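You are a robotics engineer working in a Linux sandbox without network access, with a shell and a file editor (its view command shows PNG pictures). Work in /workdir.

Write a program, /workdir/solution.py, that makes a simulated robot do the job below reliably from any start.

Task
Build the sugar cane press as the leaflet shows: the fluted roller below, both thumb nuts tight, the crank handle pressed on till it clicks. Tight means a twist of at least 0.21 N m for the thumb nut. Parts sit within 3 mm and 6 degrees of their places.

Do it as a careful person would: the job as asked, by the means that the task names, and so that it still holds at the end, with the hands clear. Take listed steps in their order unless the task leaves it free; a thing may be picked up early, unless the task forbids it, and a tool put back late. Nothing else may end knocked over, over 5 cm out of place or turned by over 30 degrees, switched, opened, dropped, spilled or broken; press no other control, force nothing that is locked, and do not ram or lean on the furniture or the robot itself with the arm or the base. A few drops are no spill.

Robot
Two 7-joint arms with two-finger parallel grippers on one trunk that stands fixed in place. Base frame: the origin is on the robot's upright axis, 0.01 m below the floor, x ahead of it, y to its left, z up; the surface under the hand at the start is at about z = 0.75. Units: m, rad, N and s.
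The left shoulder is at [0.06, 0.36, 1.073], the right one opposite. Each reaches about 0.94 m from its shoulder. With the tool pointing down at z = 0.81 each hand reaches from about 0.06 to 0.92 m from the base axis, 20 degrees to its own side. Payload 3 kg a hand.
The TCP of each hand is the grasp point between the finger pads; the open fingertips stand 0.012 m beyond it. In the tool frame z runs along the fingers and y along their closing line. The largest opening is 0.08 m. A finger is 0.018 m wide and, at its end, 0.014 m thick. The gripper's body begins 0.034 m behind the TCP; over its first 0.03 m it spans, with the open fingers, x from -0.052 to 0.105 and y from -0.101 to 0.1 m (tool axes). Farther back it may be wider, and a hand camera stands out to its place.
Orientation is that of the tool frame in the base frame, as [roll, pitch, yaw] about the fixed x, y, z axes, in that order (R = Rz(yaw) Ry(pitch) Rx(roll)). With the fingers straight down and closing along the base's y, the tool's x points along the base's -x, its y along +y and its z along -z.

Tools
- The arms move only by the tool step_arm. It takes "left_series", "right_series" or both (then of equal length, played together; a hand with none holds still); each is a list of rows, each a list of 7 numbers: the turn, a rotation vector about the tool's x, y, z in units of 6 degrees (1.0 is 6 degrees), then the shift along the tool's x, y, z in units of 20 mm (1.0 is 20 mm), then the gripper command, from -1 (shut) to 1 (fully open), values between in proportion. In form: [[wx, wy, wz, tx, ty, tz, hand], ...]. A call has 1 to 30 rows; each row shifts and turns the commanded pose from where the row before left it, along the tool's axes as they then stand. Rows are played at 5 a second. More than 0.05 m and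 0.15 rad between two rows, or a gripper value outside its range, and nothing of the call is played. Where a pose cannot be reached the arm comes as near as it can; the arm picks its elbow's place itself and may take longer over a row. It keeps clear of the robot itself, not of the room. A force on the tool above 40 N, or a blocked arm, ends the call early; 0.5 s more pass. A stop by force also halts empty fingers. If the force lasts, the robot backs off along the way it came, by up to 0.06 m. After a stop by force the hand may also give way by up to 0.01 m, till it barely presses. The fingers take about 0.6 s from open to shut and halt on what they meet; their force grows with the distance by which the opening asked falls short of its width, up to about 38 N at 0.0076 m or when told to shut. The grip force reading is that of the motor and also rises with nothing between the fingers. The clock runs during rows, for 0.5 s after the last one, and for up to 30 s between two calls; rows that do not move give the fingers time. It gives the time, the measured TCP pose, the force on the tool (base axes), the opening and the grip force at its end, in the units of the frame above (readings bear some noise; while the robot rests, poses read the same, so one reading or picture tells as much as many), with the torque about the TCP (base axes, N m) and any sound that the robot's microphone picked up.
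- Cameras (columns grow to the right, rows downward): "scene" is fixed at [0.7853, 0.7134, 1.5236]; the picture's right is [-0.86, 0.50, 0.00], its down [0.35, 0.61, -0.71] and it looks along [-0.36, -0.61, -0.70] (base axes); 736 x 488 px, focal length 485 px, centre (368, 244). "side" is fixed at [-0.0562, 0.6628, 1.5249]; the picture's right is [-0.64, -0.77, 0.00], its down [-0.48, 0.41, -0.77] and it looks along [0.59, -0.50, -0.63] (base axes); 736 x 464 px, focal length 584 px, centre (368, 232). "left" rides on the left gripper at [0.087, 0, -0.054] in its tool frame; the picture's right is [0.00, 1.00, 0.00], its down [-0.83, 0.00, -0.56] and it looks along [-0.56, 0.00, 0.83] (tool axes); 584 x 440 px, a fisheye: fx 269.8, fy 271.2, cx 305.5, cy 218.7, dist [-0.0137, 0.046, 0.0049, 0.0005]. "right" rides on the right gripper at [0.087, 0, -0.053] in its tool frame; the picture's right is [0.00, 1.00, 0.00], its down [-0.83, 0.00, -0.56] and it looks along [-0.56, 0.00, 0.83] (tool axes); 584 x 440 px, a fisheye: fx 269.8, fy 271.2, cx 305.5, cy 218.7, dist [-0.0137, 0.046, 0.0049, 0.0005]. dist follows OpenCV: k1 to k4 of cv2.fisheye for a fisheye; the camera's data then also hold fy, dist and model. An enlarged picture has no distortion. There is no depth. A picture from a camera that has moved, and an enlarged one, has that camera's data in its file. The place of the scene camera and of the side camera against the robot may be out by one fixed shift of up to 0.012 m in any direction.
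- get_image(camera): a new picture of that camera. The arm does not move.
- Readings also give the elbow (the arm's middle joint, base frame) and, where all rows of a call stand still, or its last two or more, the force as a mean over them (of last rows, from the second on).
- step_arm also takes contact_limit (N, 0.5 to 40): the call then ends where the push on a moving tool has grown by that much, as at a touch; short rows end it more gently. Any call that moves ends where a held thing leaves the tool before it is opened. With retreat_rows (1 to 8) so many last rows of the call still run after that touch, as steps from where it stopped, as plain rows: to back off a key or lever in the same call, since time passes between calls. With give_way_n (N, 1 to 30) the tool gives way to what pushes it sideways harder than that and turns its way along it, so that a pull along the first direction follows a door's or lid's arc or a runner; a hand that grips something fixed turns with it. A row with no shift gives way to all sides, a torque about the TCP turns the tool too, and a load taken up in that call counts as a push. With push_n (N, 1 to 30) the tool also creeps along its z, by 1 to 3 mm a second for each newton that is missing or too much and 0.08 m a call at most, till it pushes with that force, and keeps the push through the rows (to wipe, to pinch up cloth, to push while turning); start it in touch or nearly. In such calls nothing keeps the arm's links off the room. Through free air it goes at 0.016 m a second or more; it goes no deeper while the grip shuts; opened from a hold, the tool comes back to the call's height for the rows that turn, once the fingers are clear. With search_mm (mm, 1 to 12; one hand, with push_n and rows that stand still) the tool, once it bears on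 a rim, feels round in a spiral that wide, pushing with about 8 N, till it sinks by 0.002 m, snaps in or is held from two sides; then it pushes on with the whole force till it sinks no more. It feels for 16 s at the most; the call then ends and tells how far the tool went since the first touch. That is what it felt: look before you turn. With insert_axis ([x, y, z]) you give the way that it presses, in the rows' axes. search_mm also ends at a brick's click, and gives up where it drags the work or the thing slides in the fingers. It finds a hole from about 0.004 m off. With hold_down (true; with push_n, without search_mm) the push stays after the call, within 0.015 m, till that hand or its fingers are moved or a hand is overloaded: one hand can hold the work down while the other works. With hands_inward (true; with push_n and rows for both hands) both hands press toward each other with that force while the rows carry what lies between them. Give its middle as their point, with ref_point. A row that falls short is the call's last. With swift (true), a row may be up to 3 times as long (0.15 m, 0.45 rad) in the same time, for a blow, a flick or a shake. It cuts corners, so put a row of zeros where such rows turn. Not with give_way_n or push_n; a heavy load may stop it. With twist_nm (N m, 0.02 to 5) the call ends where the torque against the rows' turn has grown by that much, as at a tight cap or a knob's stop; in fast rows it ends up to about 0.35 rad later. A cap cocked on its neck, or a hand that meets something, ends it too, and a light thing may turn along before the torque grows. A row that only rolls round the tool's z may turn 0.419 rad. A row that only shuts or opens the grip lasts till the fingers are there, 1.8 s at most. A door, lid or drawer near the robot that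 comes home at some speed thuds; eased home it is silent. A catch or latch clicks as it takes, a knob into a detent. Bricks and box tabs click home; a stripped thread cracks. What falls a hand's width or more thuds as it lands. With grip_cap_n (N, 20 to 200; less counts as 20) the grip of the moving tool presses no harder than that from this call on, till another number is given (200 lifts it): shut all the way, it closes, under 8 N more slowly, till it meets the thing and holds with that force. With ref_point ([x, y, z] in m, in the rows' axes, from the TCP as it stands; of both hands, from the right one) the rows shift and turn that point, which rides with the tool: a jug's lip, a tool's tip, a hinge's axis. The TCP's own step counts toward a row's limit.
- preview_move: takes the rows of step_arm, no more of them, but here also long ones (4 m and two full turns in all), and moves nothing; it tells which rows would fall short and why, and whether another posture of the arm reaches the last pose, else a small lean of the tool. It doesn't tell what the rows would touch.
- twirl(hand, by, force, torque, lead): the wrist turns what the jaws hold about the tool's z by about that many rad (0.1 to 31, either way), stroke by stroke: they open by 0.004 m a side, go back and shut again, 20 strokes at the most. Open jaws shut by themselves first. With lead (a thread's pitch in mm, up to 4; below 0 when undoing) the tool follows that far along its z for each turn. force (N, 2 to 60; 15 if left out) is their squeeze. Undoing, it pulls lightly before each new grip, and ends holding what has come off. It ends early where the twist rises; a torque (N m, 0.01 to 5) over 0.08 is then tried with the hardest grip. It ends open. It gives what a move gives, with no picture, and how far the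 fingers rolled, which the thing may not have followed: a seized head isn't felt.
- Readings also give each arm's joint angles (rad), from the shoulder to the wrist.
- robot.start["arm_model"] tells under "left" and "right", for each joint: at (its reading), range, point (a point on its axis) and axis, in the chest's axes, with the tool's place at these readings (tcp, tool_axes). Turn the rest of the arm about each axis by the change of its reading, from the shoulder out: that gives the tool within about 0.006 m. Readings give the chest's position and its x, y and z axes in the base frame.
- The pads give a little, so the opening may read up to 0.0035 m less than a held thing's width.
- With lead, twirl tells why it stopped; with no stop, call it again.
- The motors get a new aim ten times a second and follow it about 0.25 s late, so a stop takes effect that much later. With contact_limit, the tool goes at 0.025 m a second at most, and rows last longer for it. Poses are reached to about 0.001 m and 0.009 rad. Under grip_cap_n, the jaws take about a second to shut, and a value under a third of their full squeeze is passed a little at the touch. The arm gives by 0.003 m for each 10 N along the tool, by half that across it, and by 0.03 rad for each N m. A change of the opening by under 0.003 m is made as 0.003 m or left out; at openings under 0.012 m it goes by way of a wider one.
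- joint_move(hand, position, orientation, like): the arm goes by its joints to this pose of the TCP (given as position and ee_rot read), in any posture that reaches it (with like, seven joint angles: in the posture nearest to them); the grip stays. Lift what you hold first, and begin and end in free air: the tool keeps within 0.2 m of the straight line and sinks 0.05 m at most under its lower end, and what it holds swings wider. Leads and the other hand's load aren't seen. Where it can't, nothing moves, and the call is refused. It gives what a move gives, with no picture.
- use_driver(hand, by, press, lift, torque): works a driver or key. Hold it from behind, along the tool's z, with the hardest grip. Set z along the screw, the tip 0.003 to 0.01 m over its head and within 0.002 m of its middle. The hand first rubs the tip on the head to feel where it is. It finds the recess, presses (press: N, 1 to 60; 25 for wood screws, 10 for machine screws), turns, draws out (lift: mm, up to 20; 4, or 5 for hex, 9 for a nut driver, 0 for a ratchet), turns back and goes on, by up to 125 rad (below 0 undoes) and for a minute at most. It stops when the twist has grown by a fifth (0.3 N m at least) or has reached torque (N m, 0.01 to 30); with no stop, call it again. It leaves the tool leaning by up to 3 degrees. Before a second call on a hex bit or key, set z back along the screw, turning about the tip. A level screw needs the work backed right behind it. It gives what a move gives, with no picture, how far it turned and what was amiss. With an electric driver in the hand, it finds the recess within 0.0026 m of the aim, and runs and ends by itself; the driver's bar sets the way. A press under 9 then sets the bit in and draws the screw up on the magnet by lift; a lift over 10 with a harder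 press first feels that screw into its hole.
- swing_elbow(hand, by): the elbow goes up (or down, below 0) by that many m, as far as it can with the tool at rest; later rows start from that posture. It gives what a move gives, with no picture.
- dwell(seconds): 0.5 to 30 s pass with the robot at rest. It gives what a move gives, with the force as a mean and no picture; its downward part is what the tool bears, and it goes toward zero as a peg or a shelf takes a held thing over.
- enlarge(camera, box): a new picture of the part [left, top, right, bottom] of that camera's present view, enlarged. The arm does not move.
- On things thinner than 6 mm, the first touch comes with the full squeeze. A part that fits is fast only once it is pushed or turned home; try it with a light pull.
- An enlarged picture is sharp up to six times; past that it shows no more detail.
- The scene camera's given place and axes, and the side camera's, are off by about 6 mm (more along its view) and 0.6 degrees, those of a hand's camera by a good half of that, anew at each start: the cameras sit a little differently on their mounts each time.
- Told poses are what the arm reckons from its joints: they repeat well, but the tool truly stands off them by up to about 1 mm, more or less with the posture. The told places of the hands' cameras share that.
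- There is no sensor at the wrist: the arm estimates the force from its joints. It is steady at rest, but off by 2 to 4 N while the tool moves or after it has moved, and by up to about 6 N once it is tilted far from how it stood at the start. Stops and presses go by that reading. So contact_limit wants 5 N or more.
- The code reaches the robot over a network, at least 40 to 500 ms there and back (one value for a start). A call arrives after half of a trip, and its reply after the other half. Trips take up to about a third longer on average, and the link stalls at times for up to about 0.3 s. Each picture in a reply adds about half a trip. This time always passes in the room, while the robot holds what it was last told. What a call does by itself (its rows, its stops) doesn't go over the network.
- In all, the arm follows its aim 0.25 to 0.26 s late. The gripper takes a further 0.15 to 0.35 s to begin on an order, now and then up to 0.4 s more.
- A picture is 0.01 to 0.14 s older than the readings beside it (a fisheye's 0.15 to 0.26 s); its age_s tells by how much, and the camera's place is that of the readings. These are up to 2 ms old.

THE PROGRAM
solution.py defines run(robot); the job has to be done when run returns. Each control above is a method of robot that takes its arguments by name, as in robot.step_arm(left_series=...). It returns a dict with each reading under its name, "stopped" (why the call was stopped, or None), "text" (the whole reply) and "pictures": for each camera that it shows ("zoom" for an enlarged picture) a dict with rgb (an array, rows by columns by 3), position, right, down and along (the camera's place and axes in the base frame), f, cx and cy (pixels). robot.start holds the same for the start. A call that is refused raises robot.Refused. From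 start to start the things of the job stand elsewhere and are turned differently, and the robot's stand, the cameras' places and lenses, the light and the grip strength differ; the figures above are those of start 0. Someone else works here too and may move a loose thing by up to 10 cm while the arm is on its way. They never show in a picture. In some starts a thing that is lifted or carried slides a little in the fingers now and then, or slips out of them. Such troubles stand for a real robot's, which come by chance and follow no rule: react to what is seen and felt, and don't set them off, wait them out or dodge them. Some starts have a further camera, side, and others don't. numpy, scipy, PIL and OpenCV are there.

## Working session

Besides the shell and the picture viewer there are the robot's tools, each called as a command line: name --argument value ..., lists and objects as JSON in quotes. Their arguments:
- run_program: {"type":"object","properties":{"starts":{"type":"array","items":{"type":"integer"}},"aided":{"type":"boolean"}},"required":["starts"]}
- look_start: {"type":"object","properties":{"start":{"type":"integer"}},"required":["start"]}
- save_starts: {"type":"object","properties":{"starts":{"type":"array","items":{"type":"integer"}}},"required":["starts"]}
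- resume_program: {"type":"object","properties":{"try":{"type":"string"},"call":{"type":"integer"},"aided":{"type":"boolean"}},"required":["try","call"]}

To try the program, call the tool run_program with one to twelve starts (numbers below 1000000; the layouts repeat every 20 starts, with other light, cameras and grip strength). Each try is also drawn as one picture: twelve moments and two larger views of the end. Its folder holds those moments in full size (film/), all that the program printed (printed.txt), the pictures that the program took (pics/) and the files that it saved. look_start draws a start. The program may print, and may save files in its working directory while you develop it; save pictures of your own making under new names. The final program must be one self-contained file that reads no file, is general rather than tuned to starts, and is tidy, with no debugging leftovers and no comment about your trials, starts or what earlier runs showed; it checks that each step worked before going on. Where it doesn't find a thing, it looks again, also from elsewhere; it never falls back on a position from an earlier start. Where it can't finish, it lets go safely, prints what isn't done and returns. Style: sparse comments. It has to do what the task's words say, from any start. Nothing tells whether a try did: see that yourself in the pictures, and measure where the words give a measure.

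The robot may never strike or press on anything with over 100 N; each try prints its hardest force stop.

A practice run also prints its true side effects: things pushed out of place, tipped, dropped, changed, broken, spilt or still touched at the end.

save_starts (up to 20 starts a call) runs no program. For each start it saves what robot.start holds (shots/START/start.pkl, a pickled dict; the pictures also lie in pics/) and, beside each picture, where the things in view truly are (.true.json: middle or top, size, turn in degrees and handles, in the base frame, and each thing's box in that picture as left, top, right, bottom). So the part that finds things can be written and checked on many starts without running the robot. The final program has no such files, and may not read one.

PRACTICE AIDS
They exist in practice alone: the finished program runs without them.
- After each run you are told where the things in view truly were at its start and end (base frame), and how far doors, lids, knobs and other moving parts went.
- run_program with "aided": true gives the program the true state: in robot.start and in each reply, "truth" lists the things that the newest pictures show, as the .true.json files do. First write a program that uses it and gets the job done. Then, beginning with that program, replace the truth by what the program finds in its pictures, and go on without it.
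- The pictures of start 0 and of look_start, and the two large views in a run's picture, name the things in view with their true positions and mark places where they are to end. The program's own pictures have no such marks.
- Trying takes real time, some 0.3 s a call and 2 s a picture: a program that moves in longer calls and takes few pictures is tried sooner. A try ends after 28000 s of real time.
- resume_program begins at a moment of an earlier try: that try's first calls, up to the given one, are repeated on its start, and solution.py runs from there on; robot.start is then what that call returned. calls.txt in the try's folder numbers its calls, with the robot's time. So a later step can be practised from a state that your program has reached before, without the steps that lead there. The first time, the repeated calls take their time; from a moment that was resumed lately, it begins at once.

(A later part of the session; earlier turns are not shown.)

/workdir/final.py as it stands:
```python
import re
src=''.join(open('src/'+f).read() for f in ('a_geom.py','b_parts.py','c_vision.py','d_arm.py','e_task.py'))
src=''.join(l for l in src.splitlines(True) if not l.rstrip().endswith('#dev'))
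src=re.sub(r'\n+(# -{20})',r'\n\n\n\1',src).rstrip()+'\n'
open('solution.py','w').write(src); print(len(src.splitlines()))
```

```bash
cd /workdir && sed -n 450,890p src/e_task.py
```

```text
            return None, None, None

        queue = [(way.cost + cost, False, k, holds.index(way.hold), s) for k, way in enumerate(endings)
                 for s, cost in enumerate(costs[self.arms.index(way.arm), holds.index(way.hold)]) if np.isfinite(cost)]
        heapq.heapify(queue)
        while queue:
            cost, checked, k, h, s = heapq.heappop(queue)
            extra, away, opening = approach(h, s)
            if checked:
                yield dataclasses.replace(endings[k], cost=cost, part=part, S=part.kind.symmetries[s],
                                          away=away, opening=opening, held=inv(holds[h].G))
            elif away is not None:
                heapq.heappush(queue, (cost + extra, True, k, h, s))

    def first_in_reach(self, choices):
        """The cheapest of the transfers that the arms' own preview agrees to."""
        refused = list(self.shunned)
        for transfer in heapq.merge(*choices, key=lambda way: way.cost):
            arm, ends = transfer.arm, (transfer.grasp, transfer.goal @ transfer.hold.G)
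            if len(refused) >= 10:
                break
            if any(arm is other and np.less(apart(T, bad), (0.02, 0.3)).all() for other, bad in refused for T in ends):
                continue
            note("  plan", arm.name, "stop" * transfer.stopover, "cost %.2f" % transfer.cost, "width", transfer.hold.width, *((arm.split(T) * np.r_[UNITS, 1 / DEG]).round() for T in ends))  #dev
            self.make_way(arm)
            near = pose(0.09 * transfer.away) @ ends[0]
            there = [*self.route(arm, arm.T, near), ends[0]]
            onward = [*self.route(arm, near, pose(transfer.back) @ ends[1], transfer.load), ends[1]]
            if arm.reaches(there + onward):
                return transfer
            refused.append((arm, ends[arm.reaches(there)]))
        return None

    def sighting(self, part, views, reach):
        """The part as the views show it within reach of where it lay."""
        steps = grid(x=(reach, 0.0015), y=(reach, 0.0015), rz=(6 * DEG, 2 * DEG))
        T = sweep(part.model, part.T, views, steps, 0.002, self.screens(part))
        spread = ON_TABLE if part.usual or abs(part.bottom - self.table) < MM else STANDING
        return likeness(part.kind, T, views, self.screens(part), part.usual, spread)

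    def lose(self, part, why="isn't where it was seen"):
        self.loose.remove(part)
        self.missed.append(part)
        return Setback(f"the {part.kind.name} {why}", part)

    def pick(self, transfer):
        """Looks at the part from two sides and takes it."""
        arm, part, hold, views = transfer.arm, transfer.part, transfer.hold, []

        def room(*poses):
            return min(self.hand_clearance(T, 0.08, None) for T in poses)

        for first in (True, False):
            T, close = (pose(height * transfer.away) @ transfer.grasp for height in (0.09, 0.055))
            if first:
                arm.opening = 0.08 if room(T) >= 4 * MM else transfer.opening
                sides = [T @ shift(y=y) for y in (0.04, -0.04, 0)]
                cramped = [9 * (room(T @ shift(y=y), T @ shift(y=y / 2)) < 0.008) for y in (0.04, -0.04)]
                self.travel(arm, sides[np.argmin(arm.postures(sides)[1] + [*cramped, 5])])
            else:
                arm.move(*[T, close][:1 + (room(close) >= 4 * MM)], stride=0.02)
            views.append(arm.view(part.points(5), 0.015))
            seen = self.sighting(part, views[-1:], 0.009)
            note("  sighted", round(seen.score, 2), offset(part.T, seen.T) * UNITS)  #dev
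            snap("pick", views[-1], seen)  #dev
            if seen.score < max(0.3, (0.48 if first else 0.4) - 0.07 * self.misses(part)):
                raise self.lose(part)
            views = views[-1:] if np.linalg.norm(seen.middle - part.middle) > 2 * MM else views
            part.T = seen.T
        part.T = fit(part.model, part.T, views, STANDING, 0.002, self.screens(part))[0]
        grasp = transfer.grasp
        if self.hand_clearance(grasp, transfer.opening, part) < MM:
            raise Setback(f"no room to take the {part.kind.name} this way")
        arm.grip(transfer.opening)
        arm.move(pose(0.04 * transfer.away) @ grasp)
        arm.feel(grasp, 9)
        if apart(arm.T, grasp)[0] < 3.5 * MM:
            arm.grip(0.0)
        note("  gripped", offset(grasp, arm.T) * UNITS, "width %.1f" % (arm.width / MM), arm.read("finger_force"))  #dev
        if not hold.fits(arm.width):
            arm.grip(transfer.opening)
            arm.move(pose(0.09 * transfer.away) @ grasp, stride=0.02)
            raise self.lose(part)
        self.loose.remove(part)
        held = inv(arm.T) @ part.T @ transfer.S
        transfer.held, self.carried = shift(y=-(held @ hold.G)[1, 3]) @ held, transfer
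        if transfer.away is not UP:
            arm.move(pose(0.09 * transfer.away) @ arm.T, stride=0.015)

    def see_in_hand(self, transfer, views):
        """Updates the held part's pose in the hand; it may have slid or swung between the pads."""
        arm, model, screens = transfer.arm, transfer.part.model, self.screens()
        axes = arm.T[:3, :3]
        fits = [fit(model, transfer.T, views, GRIPPED, 0.002, screens, axes)]
        for steps in (grid(x=(0.002, MM), z=(0.009, MM), ry=(2 * DEG, 2 * DEG)),
                      grid(x=(0.009, MM), z=(0.009, MM), ry=(16 * DEG, 2 * DEG))):
            slid = sweep(model, transfer.T, views, steps @ in_axes(axes).T, 0.0015, screens, arm.T[:3, 3])
            fits.append(fit(model, slid, views, GRIPPED, 0.002, screens, axes))
        k = np.argmax([score - doubt for (_, score, _), doubt in zip(fits, (0, 0.06, 0.18))])  #dev
        note("  in hand", *(round(f[1], 2) for f in fits), offset(transfer.held, inv(arm.T) @ fits[k][0]) * UNITS, "SLID" * k)  #dev
        T, score, _ = fits[np.argmax([score - doubt for (_, score, _), doubt in zip(fits, (0, 0.06, 0.18))])]
        if score < 0.35:
            for v in views: snap("bad", v, Thing(model, T))  #dev
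            raise Setback(f"the {transfer.part.kind.name} isn't seen in the hand")
        transfer.held = inv(arm.T) @ T

    def let_go(self, arm, opening):
        self.carried = None
        arm.grip(opening)
        arm.move(shift(z=0.05) @ arm.T)

    def put_down(self, transfer, goal):
        arm, part = transfer.arm, transfer.part
        self.bring(transfer, shift(z=0.03) @ goal)
        with contextlib.suppress(Setback):
            self.see_in_hand(transfer, [arm.view(carry(arm.T, transfer.load), 0.02)])
        above = shift(z=0.03) @ goal @ inv(transfer.held)
        if not arm.feel(above, 9) and part.kind is PLATE:
            arm.settle(above, transfer.held[None, :3, 3], 0.4 * MM)
        arm.feel(shift(z=-0.033) @ arm.T, 7)
        note("  put down", offset(goal, transfer.T) * UNITS)  #dev
        part.T, part.usual = goal, part.usual and transfer.away is UP and not transfer.stopover
        self.loose.append(part)
        self.let_go(arm, transfer.opening)

    def put_back(self, transfer):
        """Sets the held part down as it lay: where it lay if it came straight up from there, else on a free spot."""
        part, T = transfer.part, transfer.part.T @ transfer.S
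        for spot in self.free_spots(part, 1) if transfer.away is not UP else ():
            T = pose(spot) @ part.model.standing(pose(turn=T[:3, :3]))
        self.put_down(transfer, T)

    def hand_over(self, giving):
        taking, part = giving.onward, giving.part
        giver, taker = giving.arm, taking.arm
        route = self.route(giver, shift(z=0.12) @ giver.T, giving.goal @ inv(giving.held), giving.load)
        giver.move(*route, stride=0.025)
        self.see_in_hand(giving, [giver.view(carry(giver.T, giving.load), 0.02)])
        T = taker.frame @ inv(giver.frame) @ giving.T @ taking.S
        taker.opening = 0.04
        taker.move(T @ taking.hold.G @ shift(z=-0.12), T @ taking.hold.G @ shift(z=-0.04))
        seen, score, _ = fit(part.model, T, [taker.view(carry(T, part.model.point[::5]), 0.02)], ANCHORED, 0.004,
                             [hand_screen(giver.T, giver.width)])
        note("  handover", round(score, 2), offset(T, seen) * UNITS)  #dev
        T = seen if score > 0.5 else T
        taker.grip(taking.hold.wide)
        if not taker.feel(T @ taking.hold.G, 9):
            taker.grip(0.0)
        note("  taken", taker.width, taker.force, giver.force)  #dev
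        if not taking.hold.fits(taker.width):
            taker.grip(taking.hold.wide)
            taker.move(taker.T @ shift(z=-0.12))
            self.park(taker)
            raise Setback(f"the {part.kind.name} couldn't be handed over")
        taking.held, self.carried = inv(taker.T) @ T, taking
        part.T, taking.S = pose(part.middle, self.frame.T[:3, :3]), UPRIGHT
        giver.grip(giving.opening)
        giver.move(giver.T @ shift(z=-0.02), giver.T @ shift(z=-0.1), stride=0.02)
        self.park(giver)
        above = shift(z=0.08) @ taker.T
        taker.move(above, taker.join(taker.split(above) * [1, 1, 1, 0, 0, 0, 1]), stride=0.025)
        return taking

    def plans(self, parts, seat):
        """Choices of transfers: straight to the seat, by the other hand, by the table, or moving a neighbour."""
        endings = {part: self.endings(part, seat) for part in parts}
        yield [self.transfers(part, endings[part]) for part in parts]
        yield [self.transfers(part, self.handovers(part, endings[part])) for part in parts]
        yield [self.transfers(part, self.stopovers(part, endings[part])) for part in parts]
        gaps = {other: other.distance(parts[0].points(5), 0.07) for other in self.loose if other is not parts[0]}
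        for other in sorted(gaps, key=gaps.get):
            if gaps[other] < 0.07:
                yield [self.transfers(other, self.stopovers(other, self.endings(other, other.kind.seats[-1])))]

    def fetch(self, kind, seat):
        """Picks up a part so that it can go into the seat, taking a new grip on the way where needed."""
        for _ in range(7):
            if not self.at_hand(kind):
                self.search(kind)
            parts = self.at_hand(kind)
            parts = [part for part in parts if self.on_press(part.middle)] or parts
            transfer = next(filter(None, map(self.first_in_reach, self.plans(parts, seat))), None)
            self.shunned = [(transfer.arm, transfer.grasp)] if transfer else []
            if not transfer:
                dump(self, 100 + DEV["calls"])  #dev
                raise self.lose(parts[0], "can't be taken as it seems to lie")
            self.pick(transfer)
            if transfer.onward:
                return self.hand_over(transfer)
            if not transfer.stopover:
                return transfer
            self.put_down(transfer, transfer.goal)
        raise Setback(f"no grip takes the {kind.name} to its seat")


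class Assembly(Bench):
    def line_up(self, transfer, seat):
        """Sees the held part and the frame in the same pictures. Gives the seat's pose."""
        arm, points = transfer.arm, carry(transfer.arm.T, transfer.load)
        views = [arm.view(points, 0.02), arm.view(np.vstack([points, self.frame.points(20)]), 0.01)]
        self.see_in_hand(transfer, views)
        part = Thing(transfer.part.model, transfer.T)
        frame, score, _ = fit(FRAME, arm.frame, views, ANCHORED, 0.003, [part, *self.built])
        note("  frame", round(score, 2), offset(arm.frame @ seat, frame @ seat) * UNITS)  #dev
        for v in views: snap("line", v, part, Thing(FRAME, frame))  #dev
        return (frame if score > 0.4 else arm.frame) @ seat

    def insert(self, transfer, seat):
        """Lines the held part up and feels it into its guides. Gives the seat's pose."""
        arm, kind = transfer.arm, transfer.part.kind
        out, (far, near) = self.way_out(kind), kind.stages
        self.bring(transfer, pose(far * out) @ arm.frame @ seat)
        points = kind.model.point
        marks = [[0, 0, 0], [0, -0.015, 0]] if kind is CRANK else points[points[:, 2] < 2 * MM][::7]
        goal = self.line_up(transfer, seat)
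        arm.settle(pose(far * out) @ goal @ inv(transfer.held), carry(transfer.held, marks), 1.2 * MM, out)
        if arm.feel(pose((near - far) * out) @ arm.T, 9):
            arm.move(pose(0.004 * out) @ arm.T)
        for aside in (0, 0, 0.8 * MM, -0.8 * MM):
            goal = self.line_up(transfer, seat)
            tool = pose(aside * unit(np.cross(arm.T[:3, 1], out))) @ goal @ inv(transfer.held)
            home = self.frame.T @ seat @ inv(transfer.held)
            room, short = self.release_room(home, transfer.hold.loose, None, kind.short)
            if room < 0:
                raise Setback(f"the {kind.name} has shifted too far in the hand")
            arm.settle(pose(near * out) @ tool, carry(transfer.held, marks), kind.play, out)
            note("  settled", show(inv(goal) @ transfer.T), arm.force)  #dev
            end = pose(((short or -3 * MM) - (transfer.T - goal)[:3, 3] @ out) * out) @ arm.T
            for _ in range(3):
                arm.feel(end, 8)
                gap = (transfer.T - goal)[:3, 3] @ out
                note("  lowered", show(inv(goal) @ transfer.T), arm.force, "wanted", round(short / MM))  #dev
                if gap < (kind.short if kind is NUT else short) + 2.5 * MM or gap > near - 9 * MM:
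                    break
            if gap < kind.short + 2.5 * MM:
                return goal
            arm.move(pose((near - gap) * out) @ arm.T)
        raise Setback(f"the {kind.name} doesn't go in")

    def click_on(self, transfer, goal):
        """Presses the crank on till it snaps, then draws it back so that the roller sits midway."""
        arm, out = transfer.arm, self.way_out(CRANK)
        for force in (12, 19, 25, 30):
            reply = arm.play([arm.T] * 12, push_n=force, insert_axis=[*map(float, -out @ arm.T[:3, :3])])
            note("  pushed", force, show(inv(goal) @ transfer.T), arm.force)  #dev
            if clicked(reply):
                for _ in range(10):
                    depth, push = (goal - transfer.T)[:3, 3] @ out, arm.force @ out
                    if depth > 0.6 * MM and push > -3:
                        arm.play([pose((depth + max(push - 3, 0) * 0.3 * MM) * out) @ arm.T], pause=2)
                        note("  drawn back", show(inv(goal) @ transfer.T), arm.force)  #dev
                return
        raise Setback("the crank handle didn't click")

    def seating(self, arm, part, seat):
        """The part's pose and that of its seat, seen from above."""
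        arm.opening = 0.08
        arm.rise(max(arm.T[2, 3] + 0.002, self.table + 0.21))
        home, screens = arm.frame @ seat, self.screens(part)
        views = [arm.view(carry(home, part.model.point[::5]), 0.025)]
        home = fit(FRAME, arm.frame, views, ANCHORED / 2, 0.003, [Thing(part.model, home), *screens[1:]])[0] @ seat
        T, score, _ = fit(part.model, home, views, RESTING, 0.003, screens)
        steps, spread, doubt = grid(z=(0.015, MM)), GUIDED, 0.05
        if not part.kind.short:
            steps, spread, doubt = grid(y=(0.012, 0.0015), z=(0.015, 0.0015), rx=(4 * DEG, 2 * DEG)), GRIPPED, 0.17
        high = sweep(part.model, shift(z=0.018) @ home, views, steps @ in_axes(home[:3, :3]).T, MM, screens)
        high, rival, _ = fit(part.model, high, views, spread, 0.002, screens)
        note("  seated", round(score, 2), show(inv(home) @ T), "high", round(rival, 2), show(inv(home) @ high))  #dev
        T = high if rival > score + doubt else T
        snap("seat", views[0], Thing(part.model, T))  #dev
        if max(score, rival) < 0.4:
            raise Setback(f"the {part.kind.name} isn't in its seat", part)
        return T, home

    def reach_for(self, poses, width, part=None):
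        """Takes the hand that best reaches one of the tool poses to 5 cm above it. Gives the arm and the pose."""
        choices = [(strain + 0.3 * np.linalg.norm(offset(arm.T, T)[:3]), arm, T)
                   for arm in self.arms for strain, T in zip(arm.postures(poses)[1], poses) if np.isfinite(strain)]
        for _, arm, T in sorted(choices, key=lambda choice: choice[0]):
            if self.release_room(T, width, part, 0)[0] >= 2 * MM:
                self.make_way(arm)
                T = arm.frame @ inv(self.frame.T) @ T
                if arm.reaches(self.route(arm, arm.T, T)):
                    arm.opening = width
                    self.travel(arm, shift(z=0.05) @ T)
                    return arm, T
        raise Setback("neither hand reaches the press")

    def press_home(self, part):
        """Pushes a part that has caught in its guides down with the fingertips. Gives the arm."""
        _, half_length, top = part.model.point.max(0)
        poses = [part.T @ shift(z=top + 0.016) @ S @ DOWN for S in HALF_TURN]
        arm, T = self.reach_for(poses, max(2 * half_length - 0.04, 0), part)
        arm.feel(shift(z=-0.006) @ T, 15)
        note("  pressed", offset(T, arm.T) * UNITS, arm.force)  #dev
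        arm.move(shift(z=0.05) @ T)
        return arm

    def tighten(self, nut, seat):
        """Runs the nut down and turns on till it resists with well over the twist asked for."""
        poses = [self.frame.T @ seat @ shift(z=0.016) @ rz(yaw * DEG) @ DOWN for yaw in range(0, 360, 30)]
        arm, T = self.reach_for(poses, 0.04, nut)
        seen, home = self.seating(arm, nut, seat)
        T = pose(home[:3, 3] + 0.0145 * UP, T[:3, :3])
        arm.opening = 0.04
        arm.move(shift(z=0.032) @ T)
        arm.settle(shift(z=0.032) @ T, [[0, 0, 0]], 0.3 * MM)
        arm.feel(shift(z=max((seen - home)[2, 3], 0) - 0.0315) @ arm.T, 9)

        def resists(angle, squeeze, torque):
            reply = arm.call("twirl", hand=arm.name, by=angle, force=squeeze, torque=torque, lead=1.0)
            note("  twirl", torque, reply.get("fingers rolled"), reply.get("strokes"), (arm.T - home)[:3, 3] / MM, arm.force)  #dev
            return "twist" in str(reply["stopped"])

        for _ in range(4):
            if resists(14, 20, 0.25):
                break
            arm.move(shift(z=(arm.T - T)[2, 3]) @ T)
        for torque in (0.36, 0.3, 0.25):
            arm.move(T)
            tight = resists(1.5, 60, torque)
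            if tight:
                break
        arm.move(shift(z=0.05) @ arm.T)
        if not tight or apart(*self.seating(arm, nut, seat))[0] > 2.5 * MM:
            raise Setback("the thumb nut isn't tight")

    def hang(self, crank, seat):
        """Brings the crank's handle straight down between the closing fingers."""
        hub = self.frame.T @ seat
        crank.T = hub @ ry(90 * DEG)
        poses = [hub @ shift(0, -0.055, -0.047) @ rz(90 * DEG) @ ry(-tilt * DEG) @ DOWN for tilt in (22, 30, 38)]
        poses += [hub @ shift(0, -0.06, -0.047) @ rz(-90 * DEG) @ ry(tilt * DEG) @ DOWN for tilt in (38, 45)]
        arm, T = self.reach_for(poses, 0.08)
        arm.feel(T, 9)
        for opening in (0.06, 0.042, 0.025, 0.04):
            arm.grip(opening)
            note("  hang", arm.width, arm.force, offset(T, arm.T) * UNITS)  #dev
        arm.opening = 0.08
        arm.move(arm.T @ shift(z=-0.06))
        views = [arm.view(crank.points(5), 0.025)]
        steps = grid(y=(0.003, MM), ry=(40 * DEG, 2 * DEG)) @ in_axes(self.frame.T[:3, :3]).T
        T = sweep(crank.model, crank.T, views, steps, 0.002, self.screens(crank), crank.T[:3, 3])
        T, score, _ = fit(crank.model, T, views, HINGED, 0.003, self.screens(crank), self.frame.T[:3, :3])
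        note("  hung", round(score, 2), offset(crank.T, T) * UNITS)  #dev
        snap("hang", views[0], Thing(crank.model, T))  #dev
        if score < 0.35 or apart(crank.T, T)[1] > 5 * DEG:
            raise Setback("the crank handle doesn't hang straight down")

    def place(self, kind, seat):
        """Takes a loose part of this kind and puts it into the seat."""
        transfer = self.fetch(kind, seat)
        part = Thing(kind.model, transfer.goal, kind)
        try:
            goal = self.insert(transfer, inv(self.frame.T) @ transfer.goal)
            if kind is CRANK:
                self.click_on(transfer, goal)
        except Setback:
            over_seat = np.linalg.norm((transfer.T - transfer.goal)[:2, 3]) < 0.01
            if transfer.holding or kind is CRANK or not over_seat:
                raise
        self.let_go(transfer.arm, 0.06 if kind is CRANK else transfer.hold.loose)
        if kind is not CRANK:
            seen, home = self.seating(transfer.arm, part, seat)
            if kind in (TALL, SHORT, PLATE) and 2 * MM < (seen - home)[2, 3] < kind.short + 4 * MM:
                seen, home = self.seating(self.press_home(part), part, seat)
            distance, angle = apart(seen, home)
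            if distance > (9 if kind is NUT else 2.3) * MM or angle > 4 * DEG:
                part.T = seen
                self.loose.append(part)
                raise Setback(f"the {kind.name} sits {distance / MM:.1f} mm off")
        return part

    def recover(self, lost):
        """Puts back what is held, clears the hands and finds what was lost."""
        transfer = self.carried
        if transfer and transfer.holding:
            self.put_back(transfer)
        elif transfer:
            lost, self.carried = Thing(transfer.part.model, transfer.T, transfer.part.kind), None
        for arm in self.arms:
            with contextlib.suppress(Setback):
                arm.rise(self.table + 0.25)
                arm.opening = 0.08
            if not lost:
                self.park(arm)
        if lost:
            self.search(lost.kind, lost.middle)

    def persist(self, step, *arguments):
        for tries_left in range(7, -1, -1):
            try:
                if self.carried:
                    raise Setback("a hand isn't free")
                return step(*arguments)
            except Setback as setback:
                note("SETBACK", setback)  #dev
                if DEV.get("drops") is not None and DROPS and tries_left < 4: raise  #dev
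                if not tries_left:
                    raise
                print(f"Trying again: {setback}.")
                with contextlib.suppress(Setback):
                    self.recover(setback.lost)

    def install(self, kind, seat):
        part = self.persist(self.place, kind, seat)
        self.built.append(part)
        if kind in (NUT, CRANK):
            self.persist(self.tighten if kind is NUT else self.hang, part, seat)

    def stand_clear(self):
        """Sets down what is held, on the spot if need be, and takes both hands away."""
        transfer = self.carried
        if transfer and transfer.holding:
            with contextlib.suppress(Setback):
                self.put_back(transfer)
        if self.carried and transfer.holding:
            with contextlib.suppress(Setback):
                transfer.arm.feel(shift(z=self.table - transfer.arm.T[2, 3]) @ transfer.arm.T, 7)
                self.let_go(transfer.arm, transfer.opening)
        for arm in self.arms:
            with contextlib.suppress(Setback):
                self.park(arm)


def clicked(reply):
    return any(word in str(reply.get("heard")) for word in ("snap", "click"))


def run(robot):
    job = Assembly(robot)
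    steps = [(kind, seat) for kind in ORDER for seat in kind.seats]
    try:
        job.persist(job.survey)
        while steps:
            job.install(*steps[0])
            del steps[0]
    except Exception as trouble:
        print(f"Giving up: {trouble}.")
    job.stand_clear()
    print(f"Not done: {', '.join(kind.name for kind, _ in steps)}." if steps else "The press is built.")
```

```bash
cd /workdir && rm -rf src_v9 && cp -r src src_v9 && python3 final.py && python3 -m py_compile solution.py && awk 'length>120' solution.py | wc -l && grep -nE "note\(|snap\(|chaos|DEV|dump\(|open\(|#dev" solution.py; python3 -m pyflakes solution.py 2>&1 | head
```

```text
1985
0
python3.13: No module named pyflakes
```

run_program --starts '[310,311,312,313,314,315,316,317,318,319]'

```text
start 310: the program ran to its end; ended at 1159 s after 399 calls; force stops 0; side effects: none; picture: runs/044_start310/film.png
truly, at the start (base frame, m): juice pan middle [0.374, 0.048, 0.752], turned 7.0 degrees; fluted roller middle [0.617, -0.404, 0.769], turned -148.0 degrees; smooth roller middle [0.672, -0.339, 0.769], turned -145.0 degrees; tall block middle [0.385, -0.192, 0.764], turned -149.0 degrees; short block middle [0.565, 0.168, 0.75], turned 139.0 degrees; tall block middle [0.48, 0.13, 0.764], turned -159.0 degrees; short block middle [0.428, -0.055, 0.75], turned -76.0 degrees; top bridge middle [0.435, 0.268, 0.751], turned 15.0 degrees; feed plate middle [0.574, 0.302, 0.794], turned -78.0 degrees; thumb nut middle [0.503, 0.048, 0.748], turned 1.0 degrees; thumb nut middle [0.399, -0.31, 0.748], turned 87.0 degrees; crank handle middle [0.427, -0.43, 0.75], turned 33.0 degrees; plate rest middle [0.574, 0.302, 0.75], turned -78.0 degrees; cane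 press leaflet middle [0.798, 0.06, 0.87], turned -85.0 degrees; roller rest middle [0.639, -0.365, 0.744], turned -52.0 degrees
truly, at the end (base frame, m): juice pan middle [0.569, -0.082, 0.76], turned 94.0 degrees; fluted roller middle [0.57, -0.102, 0.817], turned -175.0 degrees; smooth roller middle [0.569, -0.083, 0.87], turned -175.0 degrees; tall block middle [0.574, -0.149, 0.844], turned -85.0 degrees; short block middle [0.564, -0.019, 0.883], turned 96.0 degrees; tall block middle [0.563, -0.019, 0.844], turned 95.0 degrees; short block middle [0.574, -0.149, 0.883], turned -86.0 degrees; top bridge middle [0.57, -0.084, 0.908], turned -85.0 degrees; feed plate middle [0.523, -0.087, 0.844], turned -85.0 degrees; thumb nut middle [0.584, -0.018, 0.913], turned 145.0 degrees; thumb nut middle [0.554, -0.15, 0.913], turned 153.0 degrees; crank handle middle [0.579, -0.213, 0.792], turned 9.0 degrees
The press is built.

start 311: the program ran to its end; ended at 1177 s after 435 calls; force stops 0; side effects: none; picture: runs/044_start311/film.png
truly, at the start (base frame, m): juice pan middle [0.379, 0.1, 0.75], turned 31.0 degrees; fluted roller middle [0.491, -0.45, 0.767], turned -171.0 degrees; smooth roller middle [0.567, -0.411, 0.767], turned -168.0 degrees; tall block middle [0.339, -0.092, 0.762], turned -24.0 degrees; short block middle [0.371, -0.328, 0.747], turned -158.0 degrees; tall block middle [0.378, -0.163, 0.762], turned -1.0 degrees; short block middle [0.703, 0.157, 0.747], turned -85.0 degrees; top bridge middle [0.559, 0.07, 0.749], turned -80.0 degrees; feed plate middle [0.499, 0.225, 0.792], turned -78.0 degrees; thumb nut middle [0.63, -0.088, 0.746], turned -97.0 degrees; thumb nut middle [0.647, -0.233,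 0.746], turned -95.0 degrees; crank handle middle [0.376, -0.523, 0.748], turned 26.0 degrees; plate rest middle [0.499, 0.225, 0.748], turned -78.0 degrees; cane press leaflet middle [0.784, -0.134, 0.868], turned -83.0 degrees
truly, at the end (base frame, m): juice pan middle [0.518, -0.161, 0.758], turned 94.0 degrees; fluted roller middle [0.52, -0.18, 0.815], turned -176.0 degrees; smooth roller middle [0.519, -0.161, 0.868], turned 4.0 degrees; tall block middle [0.514, -0.096, 0.842], turned -85.0 degrees; short block middle [0.513, -0.097, 0.88], turned 94.0 degrees; tall block middle [0.524, -0.226, 0.842], turned -86.0 degrees; short block middle [0.523, -0.226, 0.88], turned -86.0 degrees; top bridge middle [0.518, -0.161, 0.906], turned -86.0 degrees; feed plate middle [0.473, -0.165, 0.842], turned -86.0 degrees; thumb nut middle [0.533, -0.095, 0.911], turned 7.0 degrees; thumb nut middle [0.503, -0.228, 0.911], turned 0.0 degrees; crank handle middle [0.529, -0.291, 0.79], turned 5.0 degrees
The press is built.

start 312: the program ran to its end; ended at 1233 s after 441 calls; force stops 0; side effects: none; picture: runs/044_start312/film.png
truly, at the start (base frame, m): juice pan middle [0.353, 0.212, 0.751], turned 4.0 degrees; fluted roller middle [0.543, -0.399, 0.769], turned -155.0 degrees; smooth roller middle [0.606, -0.341, 0.769], turned -152.0 degrees; tall block middle [0.418, -0.235, 0.764], turned -48.0 degrees; short block middle [0.325, -0.116, 0.749], turned 171.0 degrees; tall block middle [0.327, 0.047, 0.764], turned -11.0 degrees; short block middle [0.566, 0.25, 0.749], turned 131.0 degrees; top bridge middle [0.52, 0.143, 0.75], turned -13.0 degrees; feed plate middle [0.442, 0.334, 0.793], turned -95.0 degrees;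 thumb nut middle [0.514, -0.226, 0.747], turned 97.0 degrees; thumb nut middle [0.341, -0.258, 0.747], turned 68.0 degrees; crank handle middle [0.35, -0.463, 0.749], turned 16.0 degrees; plate rest middle [0.442, 0.334, 0.749], turned -95.0 degrees; roller rest middle [0.57, -0.363, 0.744], turned -59.0 degrees
truly, at the end (base frame, m): juice pan middle [0.487, -0.092, 0.759], turned 92.0 degrees; fluted roller middle [0.489, -0.11, 0.817], turned -178.0 degrees; smooth roller middle [0.489, -0.092, 0.87], turned -178.0 degrees; tall block middle [0.486, -0.027, 0.844], turned 93.0 degrees; short block middle [0.491, -0.157, 0.882], turned -87.0 degrees; tall block middle [0.492, -0.157, 0.844], turned -88.0 degrees; short block middle [0.486, -0.026, 0.882], turned 93.0 degrees; top bridge middle [0.489, -0.092, 0.908], turned -87.0 degrees; feed plate middle [0.443, -0.095, 0.844], turned 92.0 degrees; thumb nut middle [0.471, -0.158, 0.913], turned -156.0 degrees; thumb nut middle [0.506, -0.026, 0.913], turned -49.0 degrees; crank handle middle [0.494, -0.222, 0.792], turned 5.0 degrees
Trying again: the short block isn't where it was seen.
The press is built.

start 313: the program ran to its end; ended at 1207 s after 453 calls; force stops 0; side effects: none; picture: runs/044_start313/film.png
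truly, at the start (base frame, m): juice pan middle [0.431, 0.267, 0.747], turned 100.0 degrees; fluted roller middle [0.518, -0.309, 0.764], turned 149.0 degrees; smooth roller middle [0.601, -0.329, 0.764], turned 152.0 degrees; tall block middle [0.385, 0.072, 0.759], turned -129.0 degrees; short block middle [0.308, -0.124, 0.745], turned -70.0 degrees; tall block middle [0.402, 0.168, 0.759], turned -34.0 degrees; short block middle [0.693, 0.028, 0.745], turned -13.0 degrees; top bridge middle [0.578, 0.112, 0.746], turned 97.0 degrees; feed plate middle [0.628, 0.293, 0.789], turned -84.0 degrees; thumb nut middle [0.375, -0.078, 0.743], turned 168.0 degrees; thumb nut middle [0.463, 0.082, 0.743], turned 43.0 degrees; crank handle middle [0.435, -0.48, 0.745], turned -40.0 degrees; cane press leaflet middle [0.807, -0.146, 0.865], turned -98.0 degrees; plate rest middle [0.628, 0.293, 0.745], turned -84.0 degrees; roller rest middle [0.563, -0.311, 0.739], turned -115.0 degrees
truly, at the end (base frame, m): juice pan middle [0.518, -0.081, 0.755], turned 84.0 degrees; fluted roller middle [0.515, -0.098, 0.812], turned 174.0 degrees; smooth roller middle [0.517, -0.08, 0.865], turned 174.0 degrees; tall block middle [0.524, -0.016, 0.839], turned -96.0 degrees; short block middle [0.524, -0.016, 0.878], turned -97.0 degrees; tall block middle [0.51, -0.145, 0.839], turned -96.0 degrees; short block middle [0.51, -0.145, 0.878], turned -97.0 degrees; top bridge middle [0.518, -0.081, 0.903], turned 83.0 degrees; feed plate middle [0.471, -0.076, 0.839], turned -96.0 degrees; thumb nut middle [0.49, -0.143, 0.908], turned 126.0 degrees; thumb nut middle [0.544, -0.018, 0.908], turned 33.0 degrees; crank handle middle [0.503, -0.209, 0.787], turned -6.0 degrees
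Trying again: the juice pan isn't where it was seen.
The press is built.

start 314: the program ran to its end; ended at 1328 s after 483 calls; force stops 0; side effects: none; picture: runs/044_start314/film.png
truly, at the start (base frame, m): juice pan middle [0.564, 0.278, 0.763], turned 140.0 degrees; fluted roller middle [0.594, -0.461, 0.781], turned 173.0 degrees; smooth roller middle [0.679, -0.446, 0.781], turned 176.0 degrees; tall block middle [0.707, -0.237, 0.776], turned 119.0 degrees; short block middle [0.431, -0.205, 0.761], turned 31.0 degrees; tall block middle [0.428, -0.102, 0.776], turned 27.0 degrees; short block middle [0.722, 0.197, 0.761], turned 63.0 degrees; top bridge middle [0.539, 0.043, 0.762], turned 164.0 degrees; feed plate middle [0.716, 0.092, 0.805], turned -115.0 degrees; thumb nut middle [0.402, -0.016, 0.759], turned 77.0 degrees; thumb nut middle [0.373, -0.376, 0.759], turned -140.0 degrees; crank handle middle [0.386, -0.557, 0.761], turned 17.0 degrees; cane press leaflet middle [0.865, -0.193, 0.882], turned -93.0 degrees; roller rest middle [0.637, -0.445, 0.756], turned -91.0 degrees
truly, at the end (base frame, m): juice pan middle [0.577, -0.201, 0.771], turned -97.0 degrees; fluted roller middle [0.574, -0.22, 0.829], turned 173.0 degrees; smooth roller middle [0.576, -0.202, 0.882], turned 174.0 degrees; tall block middle [0.569, -0.267, 0.856], turned 84.0 degrees; short block middle [0.569, -0.267, 0.894], turned -97.0 degrees; tall block middle [0.584, -0.137, 0.856], turned -96.0 degrees; short block middle [0.584, -0.137, 0.894], turned 85.0 degrees; top bridge middle [0.577, -0.202, 0.92], turned 83.0 degrees; feed plate middle [0.531, -0.198, 0.856], turned 83.0 degrees; thumb nut middle [0.604, -0.14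, 0.925], turned 71.0 degrees; thumb nut middle [0.549, -0.264, 0.925], turned -79.0 degrees; crank handle middle [0.562, -0.331, 0.804], turned 9.0 degrees
Trying again: the left hand didn't arrive (stopped in row 7 (left hand): the held thing left the tool; the commanded pose is now the measured one).
Trying again: the left hand didn't arrive (stopped in row 27 (left hand): the held thing left the tool; the commanded pose is now the measured one).
The press is built.

start 315: the program ran to its end; ended at 1220 s after 442 calls; force stops 0; side effects: none; picture: runs/044_start315/film.png
truly, at the start (base frame, m): juice pan middle [0.706, 0.112, 0.749], turned -51.0 degrees; fluted roller middle [0.395, -0.41, 0.767], turned 176.0 degrees; smooth roller middle [0.478, -0.389, 0.767], turned 179.0 degrees; tall block middle [0.521, 0.003, 0.762], turned 85.0 degrees; short block middle [0.3, -0.242, 0.747], turned 51.0 degrees; tall block middle [0.349, -0.037, 0.762], turned 74.0 degrees; short block middle [0.4, 0.018, 0.747], turned 64.0 degrees; top bridge middle [0.435, 0.082, 0.748], turned -1.0 degrees; feed plate middle [0.42, 0.225, 0.791], turned -119.0 degrees; thumb nut middle [0.453, -0.038, 0.745], turned 169.0 degrees; thumb nut middle [0.6, -0.299, 0.745], turned 153.0 degrees; crank handle middle [0.29, -0.372, 0.747], turned 0.0 degrees; plate rest middle [0.42, 0.225, 0.747], turned -119.0 degrees; cane press leaflet middle [0.768, -0.215, 0.868], turned -94.0 degrees
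truly, at the end (base frame, m): juice pan middle [0.461, -0.172, 0.757], turned -94.0 degrees; fluted roller middle [0.46, -0.19, 0.815], turned 177.0 degrees; smooth roller middle [0.461, -0.173, 0.868], turned 177.0 degrees; tall block middle [0.457, -0.237, 0.842], turned 87.0 degrees; short block middle [0.464, -0.108, 0.88], turned -94.0 degrees; tall block middle [0.465, -0.107, 0.842], turned -93.0 degrees; short block middle [0.458, -0.237, 0.88], turned 87.0 degrees; top bridge middle [0.461, -0.173, 0.906], turned -94.0 degrees; feed plate middle [0.415, -0.169, 0.842], turned 87.0 degrees; thumb nut middle [0.437, -0.236, 0.911], turned -170.0 degrees; thumb nut middle [0.485, -0.108, 0.911], turned -92.0 degrees; crank handle middle [0.455, -0.302, 0.79], turned -3.0 degrees
Trying again: the left hand didn't arrive (out of reach).
The press is built.

start 316: the program ran to its end; ended at 1272 s after 519 calls; force stops 0; side effects: none; picture: runs/044_start316/film.png
truly, at the start (base frame, m): juice pan middle [0.631, 0.268, 0.75], turned -23.0 degrees; fluted roller middle [0.789, -0.462, 0.768], turned -171.0 degrees; smooth roller middle [0.866, -0.424, 0.768], turned -168.0 degrees; tall block middle [0.546, -0.054, 0.762], turned 15.0 degrees; short block middle [0.575, 0.129, 0.748], turned -25.0 degrees; tall block middle [0.867, -0.124, 0.762], turned 85.0 degrees; short block middle [0.581, -0.292, 0.748], turned -73.0 degrees; top bridge middle [0.851, 0.038, 0.749], turned -22.0 degrees; feed plate middle [0.683, 0.117, 0.792], turned -77.0 degrees; thumb nut middle [0.549, -0.172, 0.746], turned 45.0 degrees; thumb nut middle [0.515, -0.392, 0.746], turned 106.0 degrees; crank handle middle [0.601, -0.415, 0.748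], turned -19.0 degrees; plate rest middle [0.683, 0.117, 0.748], turned -77.0 degrees; roller rest middle [0.825, -0.434, 0.743], turned -75.0 degrees
truly, at the end (base frame, m): juice pan middle [0.724, -0.167, 0.758], turned 91.0 degrees; fluted roller middle [0.724, -0.181, 0.815], turned -178.0 degrees; smooth roller middle [0.724, -0.166, 0.868], turned -178.0 degrees; tall block middle [0.722, -0.099, 0.842], turned 92.0 degrees; short block middle [0.726, -0.23, 0.881], turned -89.0 degrees; tall block middle [0.726, -0.23, 0.842], turned -88.0 degrees; short block middle [0.722, -0.099, 0.881], turned -88.0 degrees; top bridge middle [0.724, -0.165, 0.906], turned 92.0 degrees; feed plate middle [0.678, -0.167, 0.842], turned -88.0 degrees; thumb nut middle [0.742, -0.099, 0.911], turned 99.0 degrees; thumb nut middle [0.706, -0.23, 0.911], turned -99.0 degrees; crank handle middle [0.728, -0.293, 0.79], turned 2.0 degrees
Trying again: the right hand didn't arrive (stopped in row 26 (right hand): the held thing left the tool; the commanded pose is now the measured one).
Trying again: the right hand didn't arrive (stopped in row 9 (right hand): the held thing left the tool; the commanded pose is now the measured one).
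Trying again: the right hand didn't arrive (stopped in row 15 (right hand): the held thing left the tool; the commanded pose is now the measured one).
The press is built.

start 317: the program ran to its end; ended at 1252 s after 485 calls; force stops 0; side effects: none; picture: runs/044_start317/film.png
truly, at the start (base frame, m): juice pan middle [0.426, 0.341, 0.749], turned 106.0 degrees; fluted roller middle [0.441, -0.432, 0.766], turned -175.0 degrees; smooth roller middle [0.52, -0.398, 0.766], turned -172.0 degrees; tall block middle [0.672, -0.055, 0.761], turned -146.0 degrees; short block middle [0.558, -0.261, 0.746], turned 29.0 degrees; tall block middle [0.61, 0.085, 0.761], turned 128.0 degrees; short block middle [0.562, 0.019, 0.746], turned -86.0 degrees; top bridge middle [0.38, 0.055, 0.748], turned 94.0 degrees; feed plate middle [0.553, 0.259, 0.791], turned -68.0 degrees; thumb nut middle [0.628, -0.284, 0.745], turned -154.0 degrees; thumb nut middle [0.364, -0.065, 0.745], turned -104.0 degrees; crank handle middle [0.325, -0.352, 0.747], turned 10.0 degrees; plate rest middle [0.553, 0.259, 0.747], turned -68.0 degrees; cane press leaflet middle [0.822, -0.075, 0.867], turned -92.0 degrees
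truly, at the end (base frame, m): juice pan middle [0.513, -0.118, 0.757], turned 84.0 degrees; fluted roller middle [0.511, -0.137, 0.814], turned 174.0 degrees; smooth roller middle [0.513, -0.118, 0.867], turned -6.0 degrees; tall block middle [0.506, -0.183, 0.841], turned 84.0 degrees; short block middle [0.506, -0.182, 0.879], turned 84.0 degrees; tall block middle [0.52, -0.053, 0.841], turned -96.0 degrees; short block middle [0.52, -0.053, 0.879], turned -96.0 degrees; top bridge middle [0.514, -0.119, 0.905], turned 84.0 degrees; feed plate middle [0.468, -0.113, 0.841], turned -96.0 degrees; thumb nut middle [0.54, -0.056, 0.91], turned -30.0 degrees; thumb nut middle [0.486, -0.181, 0.91], turned -26.0 degrees; crank handle middle [0.5, -0.248, 0.789], turned -6.0 degrees
Trying again: no room to take the crank handle this way.
The press is built.

start 318: the program ran to its end; ended at 1160 s after 453 calls; force stops 0; side effects: none; picture: runs/044_start318/film.png
truly, at the start (base frame, m): juice pan middle [0.35, 0.264, 0.764], turned -142.0 degrees; fluted roller middle [0.481, -0.483, 0.782], turned -169.0 degrees; smooth roller middle [0.556, -0.442, 0.782], turned -166.0 degrees; tall block middle [0.351, 0.034, 0.776], turned -147.0 degrees; short block middle [0.321, -0.03, 0.762], turned -73.0 degrees; tall block middle [0.381, -0.176, 0.776], turned 113.0 degrees; short block middle [0.332, -0.301, 0.762], turned 112.0 degrees; top bridge middle [0.518, 0.038, 0.763], turned 41.0 degrees; feed plate middle [0.507, 0.177, 0.806], turned -69.0 degrees; thumb nut middle [0.298, -0.356, 0.76], turned 94.0 degrees; thumb nut middle [0.666, -0.221, 0.76], turned 5.0 degrees; crank handle middle [0.342, -0.492, 0.762], turned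 0.0 degrees; plate rest middle [0.507, 0.177, 0.762], turned -69.0 degrees; roller rest middle [0.516, -0.454, 0.757], turned -73.0 degrees; cane press leaflet middle [0.826, -0.188, 0.883], turned -86.0 degrees
truly, at the end (base frame, m): juice pan middle [0.507, -0.19, 0.772], turned 93.0 degrees; fluted roller middle [0.508, -0.208, 0.83], turned -177.0 degrees; smooth roller middle [0.507, -0.189, 0.883], turned 3.0 degrees; tall block middle [0.511, -0.254, 0.856], turned 93.0 degrees; short block middle [0.51, -0.255, 0.895], turned -87.0 degrees; tall block middle [0.504, -0.124, 0.856], turned 93.0 degrees; short block middle [0.504, -0.125, 0.895], turned 92.0 degrees; top bridge middle [0.508, -0.19, 0.92], turned -87.0 degrees; feed plate middle [0.461, -0.192, 0.857], turned -87.0 degrees; thumb nut middle [0.491, -0.256, 0.925], turned 1.0 degrees; thumb nut middle [0.524, -0.124, 0.925], turned 64.0 degrees; crank handle middle [0.514, -0.319, 0.805], turned 3.0 degrees
Trying again: the thumb nut isn't where it was seen.
The press is built.

start 319: the program ran to its end; ended at 1204 s after 447 calls; force stops 0; side effects: none; picture: runs/044_start319/film.png
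truly, at the start (base frame, m): juice pan middle [0.43, 0.269, 0.752], turned -102.0 degrees; fluted roller middle [0.452, -0.403, 0.77], turned -176.0 degrees; smooth roller middle [0.531, -0.37, 0.77], turned -172.0 degrees; tall block middle [0.309, -0.056, 0.765], turned -86.0 degrees; short block middle [0.32, 0.091, 0.75], turned -67.0 degrees; tall block middle [0.363, 0.004, 0.765], turned -3.0 degrees; short block middle [0.323, -0.229, 0.75], turned 95.0 degrees; top bridge middle [0.475, 0.093, 0.751], turned 106.0 degrees; feed plate middle [0.582, 0.168, 0.794], turned -105.0 degrees; thumb nut middle [0.313, -0.28, 0.748], turned 139.0 degrees; thumb nut middle [0.615, -0.286, 0.748], turned -12.0 degrees; crank handle middle [0.347, -0.457, 0.75], turned 8.0 degrees; plate rest middle [0.582, 0.168, 0.75], turned -105.0 degrees; roller rest middle [0.49, -0.378, 0.745], turned -79.0 degrees; cane press leaflet middle [0.77, -0.072, 0.871], turned -92.0 degrees
truly, at the end (base frame, m): juice pan middle [0.484, -0.114, 0.76], turned -89.0 degrees; fluted roller middle [0.483, -0.131, 0.818], turned -179.0 degrees; smooth roller middle [0.483, -0.113, 0.871], turned -179.0 degrees; tall block middle [0.482, -0.048, 0.845], turned 91.0 degrees; short block middle [0.481, -0.049, 0.883], turned -89.0 degrees; tall block middle [0.484, -0.179, 0.845], turned -89.0 degrees; short block middle [0.484, -0.179, 0.883], turned 90.0 degrees; top bridge middle [0.483, -0.114, 0.909], turned 91.0 degrees; feed plate middle [0.437, -0.115, 0.845], turned -89.0 degrees; thumb nut middle [0.464, -0.179, 0.914], turned -163.0 degrees; thumb nut middle [0.502, -0.048, 0.914], turned 74.0 degrees; crank handle middle [0.485, -0.243, 0.793], turned 3.0 degrees
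Trying again: the thumb nut isn't where it was seen.
The press is built.
```

```bash
cd /workdir && cat chk.py; ls runs/044_start316; cat measure.py | head -50
```

```text
import sys,re,numpy as np
# reads 'truly, at the end' lines from stdin
calls.txt
film
film.png
pics
printed.txt
solution.py
import pickle,sys,json,os
exec(open('src/a_geom.py').read())
from tile import tile
np.set_printoptions(precision=2,suppress=True,linewidth=170)
class View:
    def __init__(s,p):
        s.rgb=p['rgb'];s.f,s.cx,s.cy=p['f'],p['cx'],p['cy'];s.hand=p['cam'];s.name=p['name']
        U,_,V=np.linalg.svd(np.c_[p['right'],p['down'],p['along']]);s.told=pose(p['position'],U@V)
        s.lab=cv2.GaussianBlur(cv2.cvtColor(s.rgb.astype(np.float32)/255,cv2.COLOR_RGB2Lab),(0,0),0.7)
        s.d=np.zeros(6)
    @property
    def T(s): return nudged(s.told@pose(EYE[s.hand][:3],spin(EYE[s.hand][3:])),s.d)
    def proj(s,X):
        c=carry(inv(s.T),X);return c[:,:2]/c[:,2:]*s.f+[s.cx-0.5,s.cy-0.5]
EYE={h:np.zeros(6) for h in HANDS}
def S2(): return itertools.product((1,-1),(1,-1))
def frame(p):
    s=[box(-p.bx,p.bx,-p.by,p.by,0,p.bz,p.bb)]
    for a,b in S2():
        s+=[disc(a*p.sx,b*p.sy,p.sr,p.bz,p.sz),box(a*p.px0,a*p.px1,b*(p.py-p.pw),b*(p.py+p.pw),p.bz,p.pz,p.pb)]
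        s+=[box(p.gx+a*p.gs,p.gx+a*p.gw,b*p.gy0,b*p.gy1,p.bz,p.gz,p.gb)]
    for a in (1,-1):
        s+=[disc(a*p.tx,a*p.py,p.tr,p.pz,p.tz,1.0),box(a*p.rx0,a*p.rx1,-p.ry,p.ry,p.bz,p.rz,0.5)]
        s+=[Prism([[(p.bz,-p.ex),(p.ez,-p.ex)]+arc(p.ez,0,p.er,270,90,15)+[(p.ez,p.ex),(p.bz,p.ex)]],a*(p.py-p.ew),a*(p.py+p.ew),axis=1)]
        s+=[box(p.gx-p.gs,p.gx+p.gs,a*p.gy2,a*p.gy1,p.bz,p.gz2),box(p.gx-p.gs,p.gx+p.gs,a*p.gy0,a*p.gy2,p.bz,p.gz3)]
    return s
def block(p,top):
    o=[(-p.c,0)]+arc(0,0,p.r,180,0,15)+[(p.c,0),(p.c,p.h)]+(arc(0,p.h,p.r,360,180,15) if top else [])+[(-p.c,p.h)]
    return [Prism([o],-p.w,p.w,axis=0)]+[box(a*p.s,a*p.w,b*p.c,b*p.l,0,p.h,p.b) for a,b in S2()]
def roller(p,long):
    s=[shaft(p.R,-p.L,p.L,bevel=p.b),shaft(p.cr,-p.cl,p.cl,bevel=1),shaft(p.r,-(p.l2 if long else p.l),p.l,bevel=0.5)]
    return s+([shaft(p.r3,-p.l3,-p.l2,bevel=1)] if long else [])
def rrest(p): return [box(-p.x,p.x,-p.y,p.y,0,p.z,0.5)]+[box(a*p.c+b*p.i,a*p.c+b*p.o,-p.y,p.y,p.z,p.h,0.5) for a,b in S2()]
def P(x,y,z,yaw): return shift(x,y,z)@rz(yaw*DEG)
DEF=dict(
frame=(frame,dict(bx=80,by=95,bz=8,bb=2.5,sx=67,sy=82,sr=4.5,sz=9,px0=13,px1=27,py=65,pw=5,pz=156.5,pb=1.5,gx=-46,gs=3.25,gw=7.3,gy0=45,gy1=59,gz=99,gb=0.4,tx=20,tr=3,tz=179.5,rx0=67,rx1=71,ry=30,rz=13,ex=19,ez=79,er=7.35,ew=11,gy2=54,gz2=95.3,gz3=55),P(.5127,.0074,.75,4.22),'frame_'),
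tall=(lambda p:block(p,1),dict(c=12.5,r=7,h=53,w=11,s=6,l=19,b=0.7),P(.438,.405,.75,157),'tall_'),
short=(lambda p:block(p,0),dict(c=12.5,r=7,h=23.5,w=11,s=6,l=19,b=0.7),P(.528,.49,.75,61),'short_'),
bridge=(lambda p:[Prism([rect(-p.x,p.x,-p.y,p.y),arc(p.hx,p.hy,p.r)[::-1],arc(-p.hx,-p.hy,p.r)[::-1]],0,p.z),box(-p.w,p.w,-p.l,p.l,p.z,p.h,p.b)],dict(x=28,y=80,hx=20,hy=64,r=3.8,z=8,w=6,l=28,h=26,b=2),P(.559,.25,.75,81),'bridge_'),
pan=(lambda p:[Prism([rounded(p.x,p.y,p.r),rounded(p.x-p.t,p.y-p.t,p.r-p.t)[::-1]],p.h-0.01,p.h),Prism([rounded(p.x2,p.y2,p.r)],0,2)],dict(x=65,y=41,r=8,t=1.5,h=28,x2=64,y2=40),P(.348,.279,.75,94),'pan_'),
plate=(lambda p:[Prism([rect(-p.y,p.y,6,p.h),arc(p.hy,p.hz,p.r)[::-1],arc(-p.hy,p.hz,p.r)[::-1]],-p.t,p.t,axis=0),box(-p.bx,p.bx,-p.by,p.by,0,6,0.5)]+[box(a*p.i,a*p.o,-p.by,p.by,6,p.bz,1) for a in (1,-1)],dict(y=52,h=106,hy=20,hz=56,r=13.5,t=2.5,bx=25,by=45,i=3,o=11,bz=24),P(.539,.38,.75,-15),'plate_'),
nut=(lambda p:[disc(0,0,p.R,p.z,p.h,p.b),disc(0,0,p.r,0,p.z)],dict(R=13.7,z=7,h=20,b=1,r=9),P(.428,-.368,.75,0),'nut_'),
crank=(lambda p:[shaft(p.R,-p.L,0,bevel=1),box(0,p.ax,-p.a1,-p.a0,-p.az,p.az,0.8),shaft(p.r,-p.h1,-p.h0,x=p.hx,bevel=p.hb)],dict(R=12,L=26,ax=58,a0=20,a1=26,az=8,r=12,h0=26.5,h1=70,hx=50,hb=3),P(.415,-.225,.762,25)@shift(-.025,.035),'crank_'),
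fluted=(lambda p:roller(p,1),dict(R=23.3,L=39,b=1,cr=10.5,cl=52,r=6.5,l=76,l2=97,l3=111,r3=4.2),P(.557,-.274,.781,6)@shift(0,.0175),('roll_','shaft_')),
smooth=(lambda p:roller(p,0),dict(R=23.5,L=39,b=1,cr=10.5,cl=52,r=6.5,l=76),P(.639,-.247,.781,6),'roll_'),
)
class NS:
    def __init__(s,k,v): s.__dict__.update(zip(k,v))
def search(v,uv,n,R):
    s=np.arange(-R-1,R+1.01,0.5);t=np.c_[-n[:,1],n[:,0]]
```

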